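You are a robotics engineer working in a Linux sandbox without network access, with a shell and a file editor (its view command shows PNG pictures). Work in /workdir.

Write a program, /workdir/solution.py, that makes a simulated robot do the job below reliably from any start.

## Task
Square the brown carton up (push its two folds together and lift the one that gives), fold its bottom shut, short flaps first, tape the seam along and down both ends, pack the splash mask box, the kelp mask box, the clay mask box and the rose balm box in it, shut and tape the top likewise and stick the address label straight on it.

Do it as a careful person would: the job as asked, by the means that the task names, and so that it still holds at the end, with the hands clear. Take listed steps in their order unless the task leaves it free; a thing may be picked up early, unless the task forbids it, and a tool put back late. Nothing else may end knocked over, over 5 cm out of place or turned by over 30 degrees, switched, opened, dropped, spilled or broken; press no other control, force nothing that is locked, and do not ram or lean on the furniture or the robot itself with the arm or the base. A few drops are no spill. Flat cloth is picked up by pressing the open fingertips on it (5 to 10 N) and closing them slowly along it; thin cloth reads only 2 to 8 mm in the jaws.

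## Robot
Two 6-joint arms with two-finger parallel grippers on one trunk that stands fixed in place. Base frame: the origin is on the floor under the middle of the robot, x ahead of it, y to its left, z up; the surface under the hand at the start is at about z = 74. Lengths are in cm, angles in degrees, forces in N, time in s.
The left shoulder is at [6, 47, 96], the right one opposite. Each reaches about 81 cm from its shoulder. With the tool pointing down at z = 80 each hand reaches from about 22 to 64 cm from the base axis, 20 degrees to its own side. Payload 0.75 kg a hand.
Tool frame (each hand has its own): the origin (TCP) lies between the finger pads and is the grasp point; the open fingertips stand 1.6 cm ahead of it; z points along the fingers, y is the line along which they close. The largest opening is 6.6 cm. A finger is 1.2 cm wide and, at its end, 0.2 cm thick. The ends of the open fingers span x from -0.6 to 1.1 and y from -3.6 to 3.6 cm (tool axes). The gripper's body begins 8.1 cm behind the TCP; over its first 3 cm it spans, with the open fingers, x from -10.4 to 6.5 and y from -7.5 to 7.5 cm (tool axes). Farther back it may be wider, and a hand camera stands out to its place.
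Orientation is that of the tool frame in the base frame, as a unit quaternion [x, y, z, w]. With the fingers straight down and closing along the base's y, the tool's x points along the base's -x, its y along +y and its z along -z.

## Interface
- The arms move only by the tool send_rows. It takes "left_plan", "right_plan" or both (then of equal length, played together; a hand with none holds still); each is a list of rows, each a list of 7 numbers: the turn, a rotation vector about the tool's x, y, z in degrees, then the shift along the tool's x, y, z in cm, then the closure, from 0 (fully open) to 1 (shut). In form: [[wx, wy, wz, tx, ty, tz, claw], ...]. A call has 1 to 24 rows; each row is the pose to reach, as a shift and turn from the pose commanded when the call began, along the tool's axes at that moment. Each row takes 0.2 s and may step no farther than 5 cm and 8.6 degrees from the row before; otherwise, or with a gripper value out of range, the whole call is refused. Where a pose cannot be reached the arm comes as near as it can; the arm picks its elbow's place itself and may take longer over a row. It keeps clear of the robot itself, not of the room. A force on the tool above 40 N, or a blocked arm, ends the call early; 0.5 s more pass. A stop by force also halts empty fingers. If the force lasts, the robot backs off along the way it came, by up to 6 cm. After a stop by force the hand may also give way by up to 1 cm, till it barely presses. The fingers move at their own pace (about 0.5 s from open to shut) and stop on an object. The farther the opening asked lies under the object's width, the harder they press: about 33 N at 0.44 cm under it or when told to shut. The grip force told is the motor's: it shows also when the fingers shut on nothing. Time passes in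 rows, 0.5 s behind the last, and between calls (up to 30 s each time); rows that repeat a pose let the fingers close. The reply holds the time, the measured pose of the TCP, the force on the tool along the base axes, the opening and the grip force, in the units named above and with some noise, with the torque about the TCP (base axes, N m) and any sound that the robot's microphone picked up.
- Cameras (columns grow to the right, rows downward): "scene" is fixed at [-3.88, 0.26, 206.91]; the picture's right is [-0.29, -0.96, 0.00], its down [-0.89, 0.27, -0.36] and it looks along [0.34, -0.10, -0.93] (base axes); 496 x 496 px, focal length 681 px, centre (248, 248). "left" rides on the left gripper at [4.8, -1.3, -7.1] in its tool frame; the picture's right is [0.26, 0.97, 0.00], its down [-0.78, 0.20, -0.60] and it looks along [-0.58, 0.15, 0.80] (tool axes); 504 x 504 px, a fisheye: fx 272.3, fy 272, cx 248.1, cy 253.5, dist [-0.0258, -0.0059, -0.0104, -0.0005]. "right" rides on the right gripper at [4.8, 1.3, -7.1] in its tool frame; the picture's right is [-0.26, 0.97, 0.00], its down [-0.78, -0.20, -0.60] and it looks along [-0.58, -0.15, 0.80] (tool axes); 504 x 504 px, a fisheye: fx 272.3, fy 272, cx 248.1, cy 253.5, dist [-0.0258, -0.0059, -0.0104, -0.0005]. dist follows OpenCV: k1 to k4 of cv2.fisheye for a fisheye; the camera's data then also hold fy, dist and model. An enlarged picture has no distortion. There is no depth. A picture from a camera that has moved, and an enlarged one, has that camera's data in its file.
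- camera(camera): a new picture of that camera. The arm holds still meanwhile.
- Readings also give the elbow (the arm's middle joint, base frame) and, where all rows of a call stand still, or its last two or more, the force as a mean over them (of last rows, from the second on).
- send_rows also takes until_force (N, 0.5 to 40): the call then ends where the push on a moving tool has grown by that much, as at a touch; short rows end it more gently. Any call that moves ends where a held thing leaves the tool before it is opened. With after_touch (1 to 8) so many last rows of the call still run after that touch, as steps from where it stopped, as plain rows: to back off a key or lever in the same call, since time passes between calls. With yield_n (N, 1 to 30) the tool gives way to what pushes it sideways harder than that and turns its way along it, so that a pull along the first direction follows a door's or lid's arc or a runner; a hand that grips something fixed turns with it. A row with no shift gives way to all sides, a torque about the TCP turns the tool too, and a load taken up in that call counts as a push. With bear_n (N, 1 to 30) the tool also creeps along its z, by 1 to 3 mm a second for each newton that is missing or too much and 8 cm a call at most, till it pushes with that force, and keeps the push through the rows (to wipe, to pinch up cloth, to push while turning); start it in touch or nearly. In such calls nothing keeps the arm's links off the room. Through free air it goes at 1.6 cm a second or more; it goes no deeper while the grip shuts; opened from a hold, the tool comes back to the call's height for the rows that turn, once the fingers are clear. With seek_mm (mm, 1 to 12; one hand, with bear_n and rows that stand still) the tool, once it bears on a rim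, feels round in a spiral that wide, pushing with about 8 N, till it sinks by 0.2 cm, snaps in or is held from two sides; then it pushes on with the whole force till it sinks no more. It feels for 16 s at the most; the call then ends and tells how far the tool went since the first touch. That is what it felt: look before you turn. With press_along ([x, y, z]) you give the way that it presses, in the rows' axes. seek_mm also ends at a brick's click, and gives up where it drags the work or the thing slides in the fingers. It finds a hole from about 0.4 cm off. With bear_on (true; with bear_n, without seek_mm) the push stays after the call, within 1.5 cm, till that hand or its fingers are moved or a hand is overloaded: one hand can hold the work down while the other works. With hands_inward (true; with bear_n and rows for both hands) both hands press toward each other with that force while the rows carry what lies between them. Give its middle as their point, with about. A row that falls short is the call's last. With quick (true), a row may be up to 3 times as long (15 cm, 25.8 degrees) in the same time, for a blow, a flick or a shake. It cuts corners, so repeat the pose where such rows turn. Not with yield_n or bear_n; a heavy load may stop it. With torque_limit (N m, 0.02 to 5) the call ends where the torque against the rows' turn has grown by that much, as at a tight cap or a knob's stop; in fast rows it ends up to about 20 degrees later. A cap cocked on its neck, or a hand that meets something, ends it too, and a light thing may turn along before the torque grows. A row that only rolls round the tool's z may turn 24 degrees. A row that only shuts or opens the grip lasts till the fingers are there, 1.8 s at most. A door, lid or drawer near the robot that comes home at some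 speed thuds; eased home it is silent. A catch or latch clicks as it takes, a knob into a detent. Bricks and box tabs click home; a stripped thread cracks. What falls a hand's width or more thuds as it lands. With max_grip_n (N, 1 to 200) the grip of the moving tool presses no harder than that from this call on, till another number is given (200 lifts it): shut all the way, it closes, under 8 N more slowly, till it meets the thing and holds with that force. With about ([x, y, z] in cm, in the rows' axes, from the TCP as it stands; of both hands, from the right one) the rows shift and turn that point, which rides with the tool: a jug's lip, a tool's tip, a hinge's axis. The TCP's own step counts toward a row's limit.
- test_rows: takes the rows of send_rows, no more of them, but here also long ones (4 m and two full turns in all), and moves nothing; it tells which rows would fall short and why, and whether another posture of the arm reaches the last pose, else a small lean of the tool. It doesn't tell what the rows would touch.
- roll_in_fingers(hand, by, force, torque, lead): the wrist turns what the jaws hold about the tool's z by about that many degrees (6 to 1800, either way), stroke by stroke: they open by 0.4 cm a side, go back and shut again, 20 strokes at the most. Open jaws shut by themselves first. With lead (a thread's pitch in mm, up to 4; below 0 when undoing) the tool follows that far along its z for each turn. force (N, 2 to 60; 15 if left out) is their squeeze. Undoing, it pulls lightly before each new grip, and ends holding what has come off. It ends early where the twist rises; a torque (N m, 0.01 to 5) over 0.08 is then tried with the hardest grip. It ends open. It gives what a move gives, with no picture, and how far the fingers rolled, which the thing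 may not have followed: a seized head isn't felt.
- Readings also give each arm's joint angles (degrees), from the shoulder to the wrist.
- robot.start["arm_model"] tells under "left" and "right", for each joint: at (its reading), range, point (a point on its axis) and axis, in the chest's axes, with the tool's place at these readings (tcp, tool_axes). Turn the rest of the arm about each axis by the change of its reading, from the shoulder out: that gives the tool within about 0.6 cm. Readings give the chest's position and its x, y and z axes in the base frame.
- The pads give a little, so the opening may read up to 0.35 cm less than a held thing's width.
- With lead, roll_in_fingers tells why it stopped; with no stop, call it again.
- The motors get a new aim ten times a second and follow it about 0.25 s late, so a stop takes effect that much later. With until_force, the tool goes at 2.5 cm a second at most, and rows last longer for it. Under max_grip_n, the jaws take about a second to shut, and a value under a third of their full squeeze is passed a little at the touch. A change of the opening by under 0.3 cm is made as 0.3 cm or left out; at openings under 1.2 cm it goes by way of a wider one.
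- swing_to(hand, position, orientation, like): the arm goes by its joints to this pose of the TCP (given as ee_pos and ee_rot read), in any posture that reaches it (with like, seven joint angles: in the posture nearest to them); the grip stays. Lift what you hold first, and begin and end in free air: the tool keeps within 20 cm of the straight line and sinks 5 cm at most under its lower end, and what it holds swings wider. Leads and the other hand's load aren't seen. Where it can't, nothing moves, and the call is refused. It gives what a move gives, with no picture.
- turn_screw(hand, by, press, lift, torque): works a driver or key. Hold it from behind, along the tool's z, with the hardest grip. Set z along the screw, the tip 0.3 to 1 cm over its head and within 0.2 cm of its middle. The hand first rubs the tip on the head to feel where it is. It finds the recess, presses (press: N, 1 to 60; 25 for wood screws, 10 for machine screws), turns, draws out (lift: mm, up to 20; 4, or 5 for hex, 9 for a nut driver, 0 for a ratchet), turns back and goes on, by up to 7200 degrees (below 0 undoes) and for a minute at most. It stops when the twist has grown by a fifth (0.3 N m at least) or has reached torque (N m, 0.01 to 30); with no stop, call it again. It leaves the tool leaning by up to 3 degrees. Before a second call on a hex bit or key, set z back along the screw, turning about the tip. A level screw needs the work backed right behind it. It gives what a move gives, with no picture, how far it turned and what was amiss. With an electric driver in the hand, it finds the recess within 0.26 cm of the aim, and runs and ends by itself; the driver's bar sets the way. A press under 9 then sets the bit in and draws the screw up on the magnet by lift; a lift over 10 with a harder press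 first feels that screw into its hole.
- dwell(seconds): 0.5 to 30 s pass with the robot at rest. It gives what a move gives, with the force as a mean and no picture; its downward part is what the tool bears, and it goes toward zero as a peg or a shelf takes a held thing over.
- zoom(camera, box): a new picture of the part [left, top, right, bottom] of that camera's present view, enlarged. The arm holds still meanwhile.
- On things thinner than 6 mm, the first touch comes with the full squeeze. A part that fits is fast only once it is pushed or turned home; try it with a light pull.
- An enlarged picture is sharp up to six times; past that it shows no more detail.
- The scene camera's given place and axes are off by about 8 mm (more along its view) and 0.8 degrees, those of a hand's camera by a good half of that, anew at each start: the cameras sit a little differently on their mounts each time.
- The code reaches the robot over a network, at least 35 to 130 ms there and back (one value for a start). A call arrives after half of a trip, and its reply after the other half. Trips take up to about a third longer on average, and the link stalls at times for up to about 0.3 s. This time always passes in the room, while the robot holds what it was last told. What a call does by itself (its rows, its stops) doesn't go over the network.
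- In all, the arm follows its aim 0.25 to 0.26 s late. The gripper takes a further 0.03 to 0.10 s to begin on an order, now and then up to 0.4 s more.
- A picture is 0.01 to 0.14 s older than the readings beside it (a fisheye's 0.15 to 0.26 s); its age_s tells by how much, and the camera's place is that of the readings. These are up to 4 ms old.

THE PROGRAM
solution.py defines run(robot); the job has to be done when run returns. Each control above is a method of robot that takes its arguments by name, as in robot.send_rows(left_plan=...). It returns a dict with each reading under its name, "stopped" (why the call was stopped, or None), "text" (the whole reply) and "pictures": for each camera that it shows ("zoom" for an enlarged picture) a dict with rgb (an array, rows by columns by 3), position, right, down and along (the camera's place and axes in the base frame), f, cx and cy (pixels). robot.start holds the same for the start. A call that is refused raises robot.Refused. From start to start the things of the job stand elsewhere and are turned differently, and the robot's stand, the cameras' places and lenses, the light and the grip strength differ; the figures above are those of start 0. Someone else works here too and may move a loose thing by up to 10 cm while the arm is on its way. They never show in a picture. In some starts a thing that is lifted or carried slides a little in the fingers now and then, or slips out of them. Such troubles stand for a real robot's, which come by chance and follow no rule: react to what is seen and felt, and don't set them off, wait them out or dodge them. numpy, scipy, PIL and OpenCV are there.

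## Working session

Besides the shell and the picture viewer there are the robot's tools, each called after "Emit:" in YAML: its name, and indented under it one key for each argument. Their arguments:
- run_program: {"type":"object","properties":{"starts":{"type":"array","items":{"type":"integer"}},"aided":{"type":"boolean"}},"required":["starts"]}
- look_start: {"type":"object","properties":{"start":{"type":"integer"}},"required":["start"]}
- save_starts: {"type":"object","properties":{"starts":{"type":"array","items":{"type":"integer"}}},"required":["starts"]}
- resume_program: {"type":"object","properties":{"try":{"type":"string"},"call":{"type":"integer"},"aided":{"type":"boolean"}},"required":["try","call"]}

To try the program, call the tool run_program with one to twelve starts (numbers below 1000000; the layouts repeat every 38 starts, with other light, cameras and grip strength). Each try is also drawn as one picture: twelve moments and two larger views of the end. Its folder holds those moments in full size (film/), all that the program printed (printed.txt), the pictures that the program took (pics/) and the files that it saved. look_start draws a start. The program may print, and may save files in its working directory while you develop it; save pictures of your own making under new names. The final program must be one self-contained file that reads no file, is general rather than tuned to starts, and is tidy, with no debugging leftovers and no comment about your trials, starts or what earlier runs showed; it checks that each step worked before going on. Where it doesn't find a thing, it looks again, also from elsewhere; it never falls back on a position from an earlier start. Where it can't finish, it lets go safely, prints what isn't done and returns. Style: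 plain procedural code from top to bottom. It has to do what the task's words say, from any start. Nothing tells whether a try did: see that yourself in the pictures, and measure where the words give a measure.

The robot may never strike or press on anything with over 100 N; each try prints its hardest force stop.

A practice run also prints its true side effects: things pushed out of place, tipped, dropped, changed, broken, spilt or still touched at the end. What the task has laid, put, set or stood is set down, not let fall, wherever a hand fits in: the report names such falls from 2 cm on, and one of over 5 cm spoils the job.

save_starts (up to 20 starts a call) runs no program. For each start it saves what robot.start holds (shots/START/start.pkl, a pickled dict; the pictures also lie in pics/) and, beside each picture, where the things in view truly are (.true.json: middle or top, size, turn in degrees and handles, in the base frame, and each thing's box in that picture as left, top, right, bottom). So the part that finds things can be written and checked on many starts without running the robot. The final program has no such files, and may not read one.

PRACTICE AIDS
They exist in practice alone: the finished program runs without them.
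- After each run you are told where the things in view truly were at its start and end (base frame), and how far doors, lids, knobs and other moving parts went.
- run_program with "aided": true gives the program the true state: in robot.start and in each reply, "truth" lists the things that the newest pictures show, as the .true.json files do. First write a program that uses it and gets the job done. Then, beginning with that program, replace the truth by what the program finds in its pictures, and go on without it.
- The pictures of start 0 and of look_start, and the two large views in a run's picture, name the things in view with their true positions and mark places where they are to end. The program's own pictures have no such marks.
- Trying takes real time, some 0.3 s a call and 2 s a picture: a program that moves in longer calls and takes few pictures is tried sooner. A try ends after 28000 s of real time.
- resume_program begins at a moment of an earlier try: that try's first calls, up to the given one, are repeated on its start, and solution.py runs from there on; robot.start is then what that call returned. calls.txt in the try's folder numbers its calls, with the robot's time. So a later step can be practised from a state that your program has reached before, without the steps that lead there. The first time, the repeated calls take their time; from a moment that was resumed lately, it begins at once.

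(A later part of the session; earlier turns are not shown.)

```bash
cd /workdir; wc -l src/*.py; cat src/i_tape.py
```

```text
   390 src/a_motion.py
   299 src/b_vision.py
   132 src/c_fit.py
   310 src/d_things.py
   170 src/e_boxes.py
   264 src/f_carton.py
    82 src/g_flaps.py
   102 src/h_over.py
   288 src/i_tape.py
   124 src/j_pack.py
   117 src/k_label.py
   222 src/l_plan.py
  2500 total


# ---------------------------------------------------------------- the tape gun

HANDLE, HANDLE_END, HANDLE_SIZE, GUN_WEIGHT = vec(-8.6, -2.7, -0.7), vec(-16, -2.7, 0), 2.2, 4
LOOSE = 14  # a grip in which the gun turns by its own weight
WALL_WAY, TOP_WAY = END + ROLLER_RADIUS - 0.2, TOP + ROLLER_RADIUS - 0.2  # where the roller's axle goes


def gun_grip(x, around=()):
    """The right hand's working grip on the gun that lies flat at x, as slanted as the wrist allows, or None."""
    for slant, skew in product(range(30, -1, -3), (0, 3, -3, 6, -6)) if len(x) == 3 else ():
        pose = attach(on_table('gun', x), (HANDLE, about_z(skew) @ about_y(-slant) @ tool(-Z, X)))
        if leeway('right', [shifted(pose, 16 * Z), pose]) > 0.5 and gap_between(hand_parts(pose, 6.6), around) > 0:
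            return pose
    return None


def at_home():
    off = S.spot['gun'][:3] - S.home
    return not perched('gun') and norm(off[:2]) < 3 and abs(wrap(off[2])) < 15


def held_gun(change=np.zeros(6)):
    """The gun's pose in the right hand, turned about the handle and shifted by that change."""
    place, axes = attach(pose_of('right'), invert(S.hold['right']))
    turned = axes @ turn(change[:3])
    return place + axes @ (HANDLE + change[3:]) - turned @ HANDLE, turned


def hold_gun(frame):
    S.hold['right'], S.carrying['right'] = attach(invert(frame), pose_of('right')), 'gun'
    place, axes = invert(S.hold['right'])
    S.load['right'], S.point['right'] = placed(GUN, place, axes), place + axes @ ROLLER


def take_gun():
    """Lifts the gun by its handle; its head then droops. False if it had moved or was missed."""
    park('left')
    grip('right', 0)
    if not approach('gun', 'right', shifted(gun_grip(S.spot['gun'], others('gun')), 3 * Z)):
        return False
    pose = gun_grip(S.spot['gun'], others('gun'))
    if not pose:
        return False
    travel('right', shifted(pose, 6 * Z))
    settle('right')
    go({'right': pose}, step=1.5)
    grip('right', 1, LOOSE)
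    status('right', 'gripped') #dev
    if not holds('right', HANDLE_SIZE):
        grip('right', 0)
        shift('right', 10 * Z)
        return False
    hold_gun(on_table('gun', S.spot['gun']))
    S.home, S.borrowed = S.home if S.borrowed or at_home() else S.spot['gun'], True
    del S.parts['gun']
    droop = 44 - np.degrees(np.arccos(-S.hold['right'][1][2, 2]))
    move({'right': shifted(pose, 21 * sin(droop) * Z)}, step=1.5, pushes={'right': GUN_WEIGHT / 2 * Z})
    status('right', 'drooped %d' % droop) #dev
    grip('right', 1)
    move({'right': shifted(pose, 16 * Z)}, step=2, pushes={'right': GUN_WEIGHT * Z})
    status('right', S.reply.get('right_finger_force')) #dev
    hold_gun(held_gun(vec(0, droop, 0, 0, 0, 0)))
    return True


def end_grip(x, slant, side, by=0 * Z):
    """The right hand, either way round, on the handle's end of the gun that lies at x on either face."""
    place, axes = on_table('gun', x)
    level = axes * vec(1, *[np.sign(axes[2, 2])] * 2)
    return leaning('right', place + axes @ HANDLE_END + by, level @ about_y(-slant) @ tool(-Z, side * X), 2, 35)


def hanging_way(x):
    """Which way round to take the handle's end of the gun that lies at x, and how to lift it, or None."""
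    end, face = attach(on_table('gun', x), (HANDLE_END, np.eye(3)))[0], np.sign(on_table('gun', x)[1][2, 2])
    inward = (shoulder('right') - end) * vec(1, 1, 0)
    for dip, side, slant, reach in product((1.6, 0.6), (-face, face), (15, 0, 30, -15, -30), (52, 44)):
        top = 33 * Z + max(0, norm(inward) - reach) * unit(inward)
        way = [end_grip(x, slant, side, share * top - dip * Z) for share in (0, 0.3, 1)]
        if workable('right', way[0], others('gun'), 4.6) and leeway('right', way) > 0.5:
            return side, way
    return None


def homing_way(side):
    """The way of the gun that hangs by its handle's end: its nose is swung forward and set down, and
    the handle is lowered till it lies at home."""
    arc = [(8, 32), (8, 32), (8, 26), (2, 22), (-2, 18), (-2, 8), (0, -1.6)]
    ways = [[end_grip(S.home, slant - 25 * (k == 0), side, ahead * heading(S.home[2]) + up * Z)
             for k, (ahead, up) in enumerate(arc)] for slant in (30, 20, 10, 0)]
    return max(ways, key=lambda way: min(0.8, leeway('right', way)))


def right_gun(side, way):
    """Brings a gun that lies askew home: it hangs loosely by its handle's end, is turned round if it
    had fallen on its other face, and is laid down nose first."""
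    flipped = on_table('gun', S.spot['gun'])[1][2, 2] < 0
    log('right_gun', S.spot['gun'], side, flipped) #dev
    park('left')
    grip('right', 0.3)
    pose = approach('gun', 'right', way[0])
    if not pose:
        return
    go({'right': pose}, step=1.5)
    grip('right', 1, LOOSE)
    status('right', 'gripped') #dev
    if HANDLE_SIZE - 0.5 < width('right') < 3.9:  # leaning jaws meet the handle's corners
        S.hold['right'], S.carrying['right'], S.borrowed = (0 * Z, np.eye(3)), 'gun', True
        S.load['right'] = rigid(drum(0, 0, 7, (0, 28)))
        del S.parts['gun']
        move({'right': way[1:]}, step=2, pushes={'right': GUN_WEIGHT * Z})
        status('right', 'hangs'); S.robot.camera(camera='scene'); S.robot.camera(camera='right') #dev
        travel('right', homing_way(side)[0])
        way = homing_way(-side if flipped else side)
        swing({'right': [inverse('right', way[0])]})
        status('right', 'home'); S.robot.camera(camera='right') #dev
        grip('right', 1)
        move({'right': way[1:]}, step=1.5, hold=1, pushes={'right': 0 * Z})
        status('right', 'laid') #dev
        S.spot['gun'] = S.home
    let_go('right', 0.3)
    shift('right', 10 * Z, step=2.5)
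    seek('gun')


def fetch_gun():
    for _ in range(7):
        if gun_grip(S.spot['gun'], others('gun')):
            if take_gun():
                return
        elif hanging_way(S.spot['gun']):
            right_gun(*hanging_way(S.spot['gun']))
        elif not drag('gun', hanging_way, GUN_WEIGHT):
            break
    raise Failed('the tape gun cannot be taken up')


def see_gun():
    """Measures how the gun sits in the hand."""
    views = glance(held_gun()[0], 22, *HANDS)
    x, support = max((fit(lambda x: placed(GUN, *held_gun(x)), (0, droop, 0, 0, 0, 0), (3, 4, 3, 0.4, 0.1, 0.3),
                          views, others()) for droop in range(-15, 16, 5)), key=lambda result: result[1])
    log('  gun fit', x, '%.2f' % support) #dev
    if support < 0.3:
        raise Failed('the tape gun does not sit in the hand as it should')
    hold_gun(held_gun(x))


def return_gun():
    """Lays the gun back where it was, head first."""
    park('left')
    pose = gun_grip(S.home)
    travel('right', shifted(pose, 14 * Z))
    go({'right': shifted(pose, 8 * Z)})
    move({'right': pose}, step=1.2, hold=1, pushes={'right': 0 * Z})
    let_go('right')
    note('gun', S.home)
    shift('right', 10 * Z, step=2.5)
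    confirm('gun', glance(on_table('gun', S.home)[0], 22, 'right'))
    S.borrowed = not at_home()


def gun_frame(frame, spot, lean):
    """The gun's pose with its roller at a spot of the carton; it leans forward by `lean`."""
    axes = frame[1] @ about_y(-lean) @ np.column_stack([-Z, X, -Y])
    return frame[0] + frame[1] @ spot - axes @ ROLLER, axes


def holding_pose(frame, height=0.0):
    """The left hand's open fingertips on both long flaps."""
    return by_tip(frame[0] + frame[1] @ vec(-6.5, 0, TOP + 0.5 + height), frame[1] @ tool(0.6 * X - Z, -X))


def steadying_pose(frame, height=0.0):
    """The left hand's shut fingertips on the far long flap, beside the tape."""
    return by_tip(frame[0] + frame[1] @ vec(-3, 5.6, TOP + 0.5 + height), frame[1] @ tool(vec(0.4, -1.05, -1), Y))


def hold_flaps(frame):
    go({'left': holding_pose(frame, 5.5)})
    work({'left': [holding_pose(frame, height) for height in (4.5, 3.5, 2.5, 1.5, 0.7, 0)]}, 16)
    move({'left': holding_pose(frame)}, hold=2, pushes={'left': -16 * Z})
    status('left', 'holding'); tell() #dev
    if lag('left')[2] < -0.9:
        raise Failed('the long flaps do not shut')


def roll(frame, *steps):
    """Takes the roller through points of the seam's plane, each with the gun's lean, a push along the
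    carton and one down. Returns how often the tape was heard to run off the roll."""
    before = S.heard.count('rip')
    for x, z, lean, along, down in steps:
        S.side = np.clip(S.side + 2 * lag('right') @ frame[1][:, 1], -3, 3)
        if not move({'right': attach(gun_frame(frame, vec(x, 0, z), lean), S.hold['right'])}, step=0.8, angle=4,
                    pushes={'right': frame[1] @ vec(along, S.side, GUN_WEIGHT - down)}) or norm(lag('right')) > 3.5:
            raise Failed('the tape gun caught on something')
    h = S.heard; where('%.1f %.1f %d r%d' % (x, z, lean, h.count('rip') - before)); S.heard = h #dev
    return S.heard.count('rip') - before


def roll_on_wall(frame, end, steps, push):
    """Presses the roller on the far (1) or near (-1) wall and rolls it through these heights, each with a lean.
    Returns where along the carton it went (the gun gives in the grip) and how often tape ran off."""
    x = end * WALL_WAY
    roll(frame, (x + 0.7 * end, *steps[0], 0, 0), *[(x, *steps[0], -end * push, 0)] * 2)
    x -= end * np.clip(end * lag('right') @ frame[1][:, 0], 0, 1.2)
    return x, roll(frame, *((x, *step, -end * push, 0) for step in steps))


def start_tape(frame):
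    """Rolls the tape's end onto the far wall, harder if no tape runs off. Returns the roller's place and push."""
    roll(frame, (WALL_WAY + 4, 0.7, -5, 0, 0))
    settle('right')
    for push in (4, 5.5, 7):
        x, rips = roll_on_wall(frame, 1, [(z, -5) for z in (0.7, 2.2, 4.3)], push)
        if rips:
            return x, -push
        roll(frame, (WALL_WAY + 1, 4.3, -5, 0, 0))
        see_gun()
    raise Failed('the tape does not stick to the end of the carton')


def lay_tape(frame):
    """One strip up the far end, along the seam and down the near end, where it is cut."""
    S.side, S.heard, way = 0, '', frame
    x, push = start_tape(frame)
    roll(way, (x, 5.5, -5, push, 0), (x, 6.8, -5, -3, 0), (12.4, 8.8, -5, 0, 0), (10, 8.8, -5, 0, 0))
    for _ in range(2):  # the top's height is felt with the roller
        roll(way, (9, TOP_WAY, -5, -1, 7))
        way = shifted(way, -np.clip(lag('right')[2], -0.6, 0.6) * Z)
    first = roll(way, *((x, TOP_WAY, -5, -2, 7) for x in (7.5, 5, 2, -2)))
    ease('left')
    shift('left', 5 * Z - 3 * frame[1][:, 0])
    grip('left', 1)
    move({'left': [steadying_pose(frame, 8), steadying_pose(frame, 1.5)]})
    move({'left': steadying_pose(frame)}, step=0.5, hold=2, pushes={'left': -14 * Z})
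    second = roll(way, (-4.5, TOP_WAY, 0, -1, 7), (-7, TOP_WAY, 10, -1, 6), (-9, TOP_WAY, 25, -1, 5),
                  (-10.5, TOP_WAY, 40, -1, 4.5), (-11.3, TOP_WAY, 44, -2, 2))
    roll(way, (-13, 7, 54, -1, 0))
    # down the near wall the gun lies as flat as the robot's platform lets it, so that the push doesn't prise the jaws open
    steps = [(z, np.interp(frame[0][2] + z - S.table, (7.1, 11.8), (68, 80))) for z in (4.1, 2.8, 1.4)]
    for x in (-13.5, -14.2, -14.9, -15.6):
        roll(way, (x, *steps[0], -1, 1))
        if lag('right')[2] > -0.6:
            break
    x, _ = roll_on_wall(way, -1, steps, 4)
    whole = min(first, second) >= 2 and 'snap' not in S.heard
    roll(way, *((x, 1.4, lean, 2.5, 0) for lean in (64, 50, 36, 24)),
         (-WALL_WAY - 3, 1.4, 24, 0, 0), (-WALL_WAY - 7, 3, 24, 0, 0), (-WALL_WAY - 7, 12, 24, 0, 0))
    ease('left')
    shift('left', 8 * Z)
    log('heard', first, second, S.heard) #dev
    if not whole:
        raise Failed('the tape broke on its way')


STRIP = block((-10, 10), (-2.4, 2.4), (TOP - 0.02, TOP))


def tape_seam():
    """Holds the long flaps shut, tapes them, puts the gun back and looks at the strip."""
    if S.stance not in S.taped:
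        slide_carton(S.taping)
        fetch_gun()
        frame = carton_frame()
        travel('right', attach(gun_frame(frame, vec(END + 8, 0, TOP + 4), -10), S.hold['right']))
        grip('left', 0)
        travel('left', holding_pose(frame, 8))
        hold_flaps(frame)
        note_carton(S.spot['carton'], S.stance, S.corner, SHUT)
        see_gun()
        lay_tape(frame)
        S.taped.add(S.stance)
        return_gun()
    for _ in range(2):
        if S.borrowed:
            fetch_gun()
            return_gun()
    note_carton(S.spot['carton'], S.stance, S.corner, SHUT)
    views = see_carton()
    x, support = max((fit(lambda x: [(STRIP, *attach(carton_frame(), (x[0] * Y, about_z(x[1]))))], (side, 0), (0.5, 2), views)
                      for side in (0, 1, -1)), key=lambda result: result[1])
    log('strip', x, '%.2f' % support) #dev
    if support < 0.3 or abs(x[0]) > 1.6:
        S.taped.remove(S.stance)
        raise Failed('the tape does not lie along the seam')
```

```bash
cd /workdir; cat src/a_motion.py
```

```text
"""Sets a flat carton up, tapes its bottom, packs four boxes, tapes its top and labels it.

Lengths are in cm, angles in degrees, forces in N. All places are true places in the base frame:
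the joints' zero errors and the cameras' mounts are measured first and allowed for from then on.
"""
from itertools import compress, permutations, product
from types import SimpleNamespace

import cv2
import numpy as np
from scipy.sparse import coo_matrix
from scipy.sparse.csgraph import connected_components
from scipy.linalg import block_diag
from scipy.spatial import ConvexHull
from scipy.spatial.transform import Rotation

X, Y, Z = np.eye(3)
TABLE = 74.0
SIDE = {'left': 1, 'right': -1}
HANDS = tuple(SIDE)
OTHER = {'left': 'right', 'right': 'left'}
S = SimpleNamespace()  # what the program knows at the moment


class Failed(Exception):
    """A step that can't be finished."""


class Slipped(Failed):
    """A thing has slipped out of the fingers."""


# ---------------------------------------------------------------- geometry

def vec(*values):
    return np.array(values, float)


def norm(v):
    return float(np.linalg.norm(v))


def unit(v):
    return v / np.linalg.norm(v, axis=-1, keepdims=True)


def sin(angle):
    return np.sin(np.radians(angle))


def cos(angle):
    return np.cos(np.radians(angle))


def wrap(angle, period=360):
    return (angle + period / 2) % period - period / 2


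def heading(yaw):
    return vec(cos(yaw), sin(yaw), 0)


def yaw_of(v):
    return float(np.degrees(np.arctan2(v[1], v[0])))


def turn(rotvec):
    return Rotation.from_rotvec(rotvec, degrees=True).as_matrix()


def rotvec(matrix):
    return Rotation.from_matrix(matrix).as_rotvec(degrees=True)


def about_x(angle):
    c, s = cos(angle), sin(angle)
    return np.array([[1, 0, 0], [0, c, -s], [0, s, c]])


def about_y(angle):
    c, s = cos(angle), sin(angle)
    return np.array([[c, 0, s], [0, 1, 0], [-s, 0, c]])


def about_z(angle):
    c, s = cos(angle), sin(angle)
    return np.array([[c, -s, 0], [s, c, 0], [0, 0, 1]])


def tool(along, x):
    """The tool's axes with the fingers pointing `along` and the camera's side toward `x`."""
    z = unit(along)
    y = unit(np.cross(z, x))
    return np.column_stack([np.cross(y, z), y, z])


def jaws(along, y):
    """The tool's axes with the fingers pointing `along` and closing along `y`."""
    return tool(along, np.cross(y, along))


def by_tip(tip, axes):
    """The tool's pose that puts the middle of the fingertips at `tip`."""
    return tip - axes @ TIP, axes


def attach(frame, pose):
    return frame[0] + frame[1] @ pose[0], frame[1] @ pose[1]


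def invert(pose):
    return -pose[1].T @ pose[0], pose[1].T


# ---------------------------------------------------------------- the arms

TIP = vec(0.25, 0, 1.6)
UPPER, FORE, WRIST = vec(5.95, 0, 30), 30.0, 20.0
REACH = norm(UPPER) + FORE
LIMITS = np.array([[-175, 175], [-104, 70], [2, 178], [-175, 175], [12, 126], [-175, 175]])
FRICTION = vec(0.33, 0.68, 0.52, 0.25, 0.25, 0.35)  # how far each joint trails its aim
STIFFNESS = vec(1.4, 5.4, 4.5, 0.68, 1.6, 0.4)  # N m a degree


def shoulder(hand):
    return vec(6, 47 * SIDE[hand], 96)


def chain(hand, q):
    """The tool's pose, the joints' axes and a point on each axis."""
    s, base = -SIDE[hand], shoulder(hand)
    r1 = about_z(s * q[0])
    elbow = base + r1 @ about_y(q[1]) @ UPPER
    r3 = r1 @ about_y(q[1] + q[2])
    wrist = elbow + r3[:, 2] * FORE
    r4 = r3 @ about_z(s * q[3])
    axes = r4 @ about_y(q[4]) @ about_z(s * q[5])
    return ((wrist + axes[:, 2] * WRIST, axes),
            np.array([s * Z, r1[:, 1], r1[:, 1], s * r3[:, 2], r4[:, 1], s * axes[:, 2]]),
            np.array([base, base, elbow, wrist, wrist, wrist]))


def forward(hand, q):
    return chain(hand, q)[0]


def slack(hand, pose):
    """How much farther the arm could stretch at this pose."""
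    return REACH - norm(pose[0] - WRIST * pose[1][:, 2] - shoulder(hand))


def inverse(hand, pose):
    """The joint angles, with the wrist bent the usual way; an arm that falls short is stretched."""
    s, upper = -SIDE[hand], norm(UPPER)
    w = pose[0] - WRIST * pose[1][:, 2] - shoulder(hand)
    d = min(norm(w), REACH - 0.5)
    crank = np.arctan2(UPPER[0], UPPER[2])
    q2 = np.arctan2(norm(w[:2]), w[2]) - np.arccos((upper ** 2 + d * d - FORE ** 2) / (2 * upper * d))
    q3 = np.arccos((d * d - upper ** 2 - FORE ** 2) / (2 * upper * FORE))
    m = (about_z(yaw_of(w)) @ about_y(np.degrees(q2 + q3))).T @ pose[1]
    return np.degrees([s * np.arctan2(w[1], w[0]), q2 - crank, q3 + crank, s * np.arctan2(m[1, 2], m[0, 2]),
                       np.arccos(np.clip(m[2, 2], -1, 1)), s * np.arctan2(m[2, 1], -m[2, 0])])


def leeway(hand, poses):
    """How far the arm keeps from its limits on the way through these poses; 5 degrees count as 1 cm."""
    path = poses[:1] + [p for a, b in zip(poses, poses[1:]) for p in between(a, b, count_steps(a, b, 12, 25))]
    q = np.array([inverse(hand, pose) for pose in path])
    if np.abs(np.diff(q, axis=0)).max(initial=0) > 100:
        return -10
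    return min((q - LIMITS[:, 0]).min() / 5, (LIMITS[:, 1] - q).min() / 5, *(slack(hand, pose) for pose in path))


def leaning(hand, tip, axes, spare=2.5, most=25):
    """The pose with the fingertips at `tip`, leant toward the shoulder as far as the reach asks for."""
    pivot = unit(np.cross(axes[:, 2], tip - shoulder(hand)))
    for angle in range(most + 1):
        pose = by_tip(tip, turn(angle * pivot) @ axes)
        if slack(hand, pose) > spare:
            break
    return pose


def levers(hand, q):
    """How the hand's working point shifts (m) for a radian of each joint."""
    (place, axes), joint_axes, points = chain(hand, q)
    return np.cross(joint_axes, place + axes @ S.point[hand] - points) / 100


def read_joints(hand, reply):
    return np.delete(np.array(reply[hand + '_joint angles'], float), 2)


def read_pose(hand, reply):
    return vec(*reply[hand + '_ee_pos']), Rotation.from_quat(reply[hand + '_ee_rot']).as_matrix()


def true_pose(hand, reply, zero):
    """Where the tool is, given the joints' zero errors."""
    q = read_joints(hand, reply)
    (p, axes), (p0, axes0), (p1, axes1) = read_pose(hand, reply), forward(hand, q), forward(hand, q + zero)
    return p + p1 - p0, axes1 @ axes0.T @ axes


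def joints(hand):
    return read_joints(hand, S.reply) + S.zero[hand]


def pose_of(hand):
    return true_pose(hand, S.reply, S.zero[hand])


def tip_of(hand):
    place, axes = pose_of(hand)
    return place + axes @ TIP


def lag(hand):
    """How far the hand's working point is from its aim."""
    place, axes = pose_of(hand)
    return S.aim[hand][0] - place + (S.aim[hand][1] - axes) @ S.point[hand]


def width(hand):
    return S.reply[hand + '_width']


def take(reply):
    S.reply = reply
    S.heard += reply.get('heard') or ''


def begin(robot):
    S.robot, S.reply, S.heard = robot, robot.start, ''
    S.zero = {hand: np.zeros(6) for hand in HANDS}
    S.mount = {camera: np.zeros(6) for camera in HANDS + ('scene',)}
    S.claw, S.point = {hand: 0.0 for hand in HANDS}, {hand: TIP for hand in HANDS}
    S.load, S.hold, S.packed, S.carrying, S.borrowed = {hand: [] for hand in HANDS}, {}, [], {}, False
    S.table, S.shape, S.spot, S.parts, S.stuck, S.taped, S.barred = TABLE, dict(SHAPES), {}, {}, [], set(), set()
    S.aim, S.order, S.lead, S.push, S.nudge, S.peeled = {}, {}, {}, {}, 0.0, False
    for hand in HANDS:
        forget(hand)


def forget(hand):
    """Takes the hand's present pose for its aim."""
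    S.aim[hand], S.order[hand] = pose_of(hand), read_pose(hand, S.reply)
    S.lead[hand], S.push[hand] = np.zeros(6), np.zeros(3)


def order_for(hand, q, lead, push):
    """The pose to command so that the soft joints come to q while the working point gives that push."""
    return forward(hand, q - S.zero[hand] + lead + levers(hand, q) @ push / STIFFNESS)


def between(a, b, n):
    swing = rotvec(b[1] @ a[1].T)
    return [(a[0] + (b[0] - a[0]) * k / n, turn(swing * k / n) @ a[1]) for k in range(1, n + 1)]


def count_steps(a, b, step, angle):
    return max(1, int(np.ceil(max(norm(b[0] - a[0]) / step, norm(rotvec(b[1] @ a[1].T)) / angle) - 1e-6)))


def send(paths, claws=None, pushes=None, **options):
    """Plays a list of poses for each hand together; pushes are eased in. False if it was stopped."""
    n = max(len(path) for path in paths.values())
    S.claw.update(claws or {})
    rows = {hand: [] for hand in paths}
    last = {hand: (inverse(hand, S.aim[hand]), S.order[hand]) for hand in paths}
    for k in range(n):
        now = {}
        for hand, path in paths.items():
            q = inverse(hand, path[min(k, len(path) - 1)])
            S.lead[hand] = np.clip(S.lead[hand] + 3 * (q - last[hand][0]), -FRICTION, FRICTION)
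            if pushes and hand in pushes:
                S.push[hand] = S.push[hand] + (pushes[hand] - S.push[hand]) / (n - k)
            now[hand] = q, order_for(hand, q, S.lead[hand], S.push[hand])
        parts = max(count_steps(last[hand][1], now[hand][1], 4.9, 8.5) for hand in paths)
        for hand in paths:
            rows[hand] += between(last[hand][1], now[hand][1], parts)
        last = now
    for first in range(0, len(next(iter(rows.values()))), 24):
        plans, batch = {}, {hand: rows[hand][first:first + 24] for hand in paths}
        for hand in paths:
            place, axes = S.order[hand]
            plans[hand + '_plan'] = [[*rotvec(axes.T @ a).tolist(), *(axes.T @ (p - place)).tolist(),
                                      float(S.claw[hand])] for p, a in batch[hand]]
        take(S.robot.send_rows(**plans, **options))
        S.order.update({hand: batch[hand][-1] for hand in paths})
        stopped = S.reply['stopped'] or any('out of reach' in key for key in S.reply)
        for hand in HANDS if stopped else ():
            forget(hand)
        for hand, name in S.carrying.items():
            if width(hand) < 1 or 'left the tool' in str(stopped):
                raise Slipped(f'the {name} slipped out of the fingers')
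        if stopped:
            return False
    S.aim.update({hand: path[-1] for hand, path in paths.items()})
    return True


def move(goals, step=4.0, angle=7.0, hold=0, **options):
    """Moves the hands together on straight lines; each goal is a pose or a list of poses."""
    goals = {hand: goal if isinstance(goal, list) else [goal] for hand, goal in goals.items()}
    paths = {hand: [S.aim[hand]] for hand in goals}
    for poses in zip(*goals.values()):
        n = max(count_steps(path[-1], pose, step, angle) for path, pose in zip(paths.values(), poses))
        for path, pose in zip(paths.values(), poses):
            path += between(path[-1], pose, n)
    return send({hand: path[1:] + path[-1:] * hold for hand, path in paths.items()}, **options)


def shifted(pose, by):
    return pose[0] + by, pose[1]


def shift(hand, by, **options):
    return move({hand: shifted(S.aim[hand], by)}, **options)


def grip(hand, claw, force=200):
    send({hand: [S.aim[hand]]}, {hand: claw}, max_grip_n=force)


def dwell(seconds):
    take(S.robot.dwell(seconds=seconds))


def settle(*hands, within=0.15, tries=3):
    """Takes up the lag of hands that stand in free air."""
    for _ in range(tries):
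        off = [hand for hand in hands if norm(lag(hand)) > within
               or norm(rotvec(S.aim[hand][1] @ pose_of(hand)[1].T)) > 0.8]
        if not off:
            return
        for hand in off:
            q = inverse(hand, pose_of(hand))
            S.order[hand] = order_for(hand, q, S.lead[hand], S.push[hand])
            rest = inverse(hand, S.aim[hand]) - q
            S.lead[hand] = np.where(np.abs(rest) > 0.08, FRICTION * np.sign(rest), S.lead[hand])
        send({hand: [S.aim[hand]] for hand in off})


def go(goals, **options):
    """Moves through free air and ends on the spot; an arm that falls short on the way goes on once more."""
    if not move(goals, **options) and (S.reply['stopped'] or not move(goals, **options)):
        raise Failed('a hand met something on its way')
    settle(*goals)


def needed_push(hand, most):
    """The push that would take up the hand's lag."""
    arm = levers(hand, joints(hand))
    give = 100 * arm.T @ np.diag(np.radians(1 / STIFFNESS)) @ arm
    push = S.push[hand] + 0.8 * np.linalg.solve(give + 0.08 * np.eye(3), lag(hand))
    return push * min(1, most / (norm(push) + 1e-9))


def work(goals, most, step=1.0, angle=5.0, snags=0):
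    """Follows lists of poses against a load, with the push that it takes but `most` at the most.
    It goes on past so many stops."""
    for poses in zip(*goals.values()):
        snags -= not move(dict(zip(goals, poses)), step, angle, pushes={h: needed_push(h, most) for h in goals})
        if snags < 0:
            return False
    return True


def ease(*hands):
    """Takes the push off."""
    send({hand: [S.aim[hand]] * 2 for hand in hands}, pushes={hand: np.zeros(3) for hand in hands})


def joint_path(hand, postures):
    """The poses on the way from the hand's aim through these postures, straight in the joints."""
    path, a = [], inverse(hand, S.aim[hand])
    for b in postures:
        n, part = 0, None
        while not part or any(count_steps(p, q, 4.2, 7.5) > 1 for p, q in zip(part, part[1:])):
            n += 1 + n // 4
            part = [forward(hand, a + (b - a) * k / n) for k in range(n + 1)]
        path, a = path + part[1:], b
    return path


def swing(postures):
    """Goes through free air by the joints; each hand has a list of postures."""
    if not send({hand: joint_path(hand, own) for hand, own in postures.items()}):
        raise Failed('a hand met something on its way')
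```

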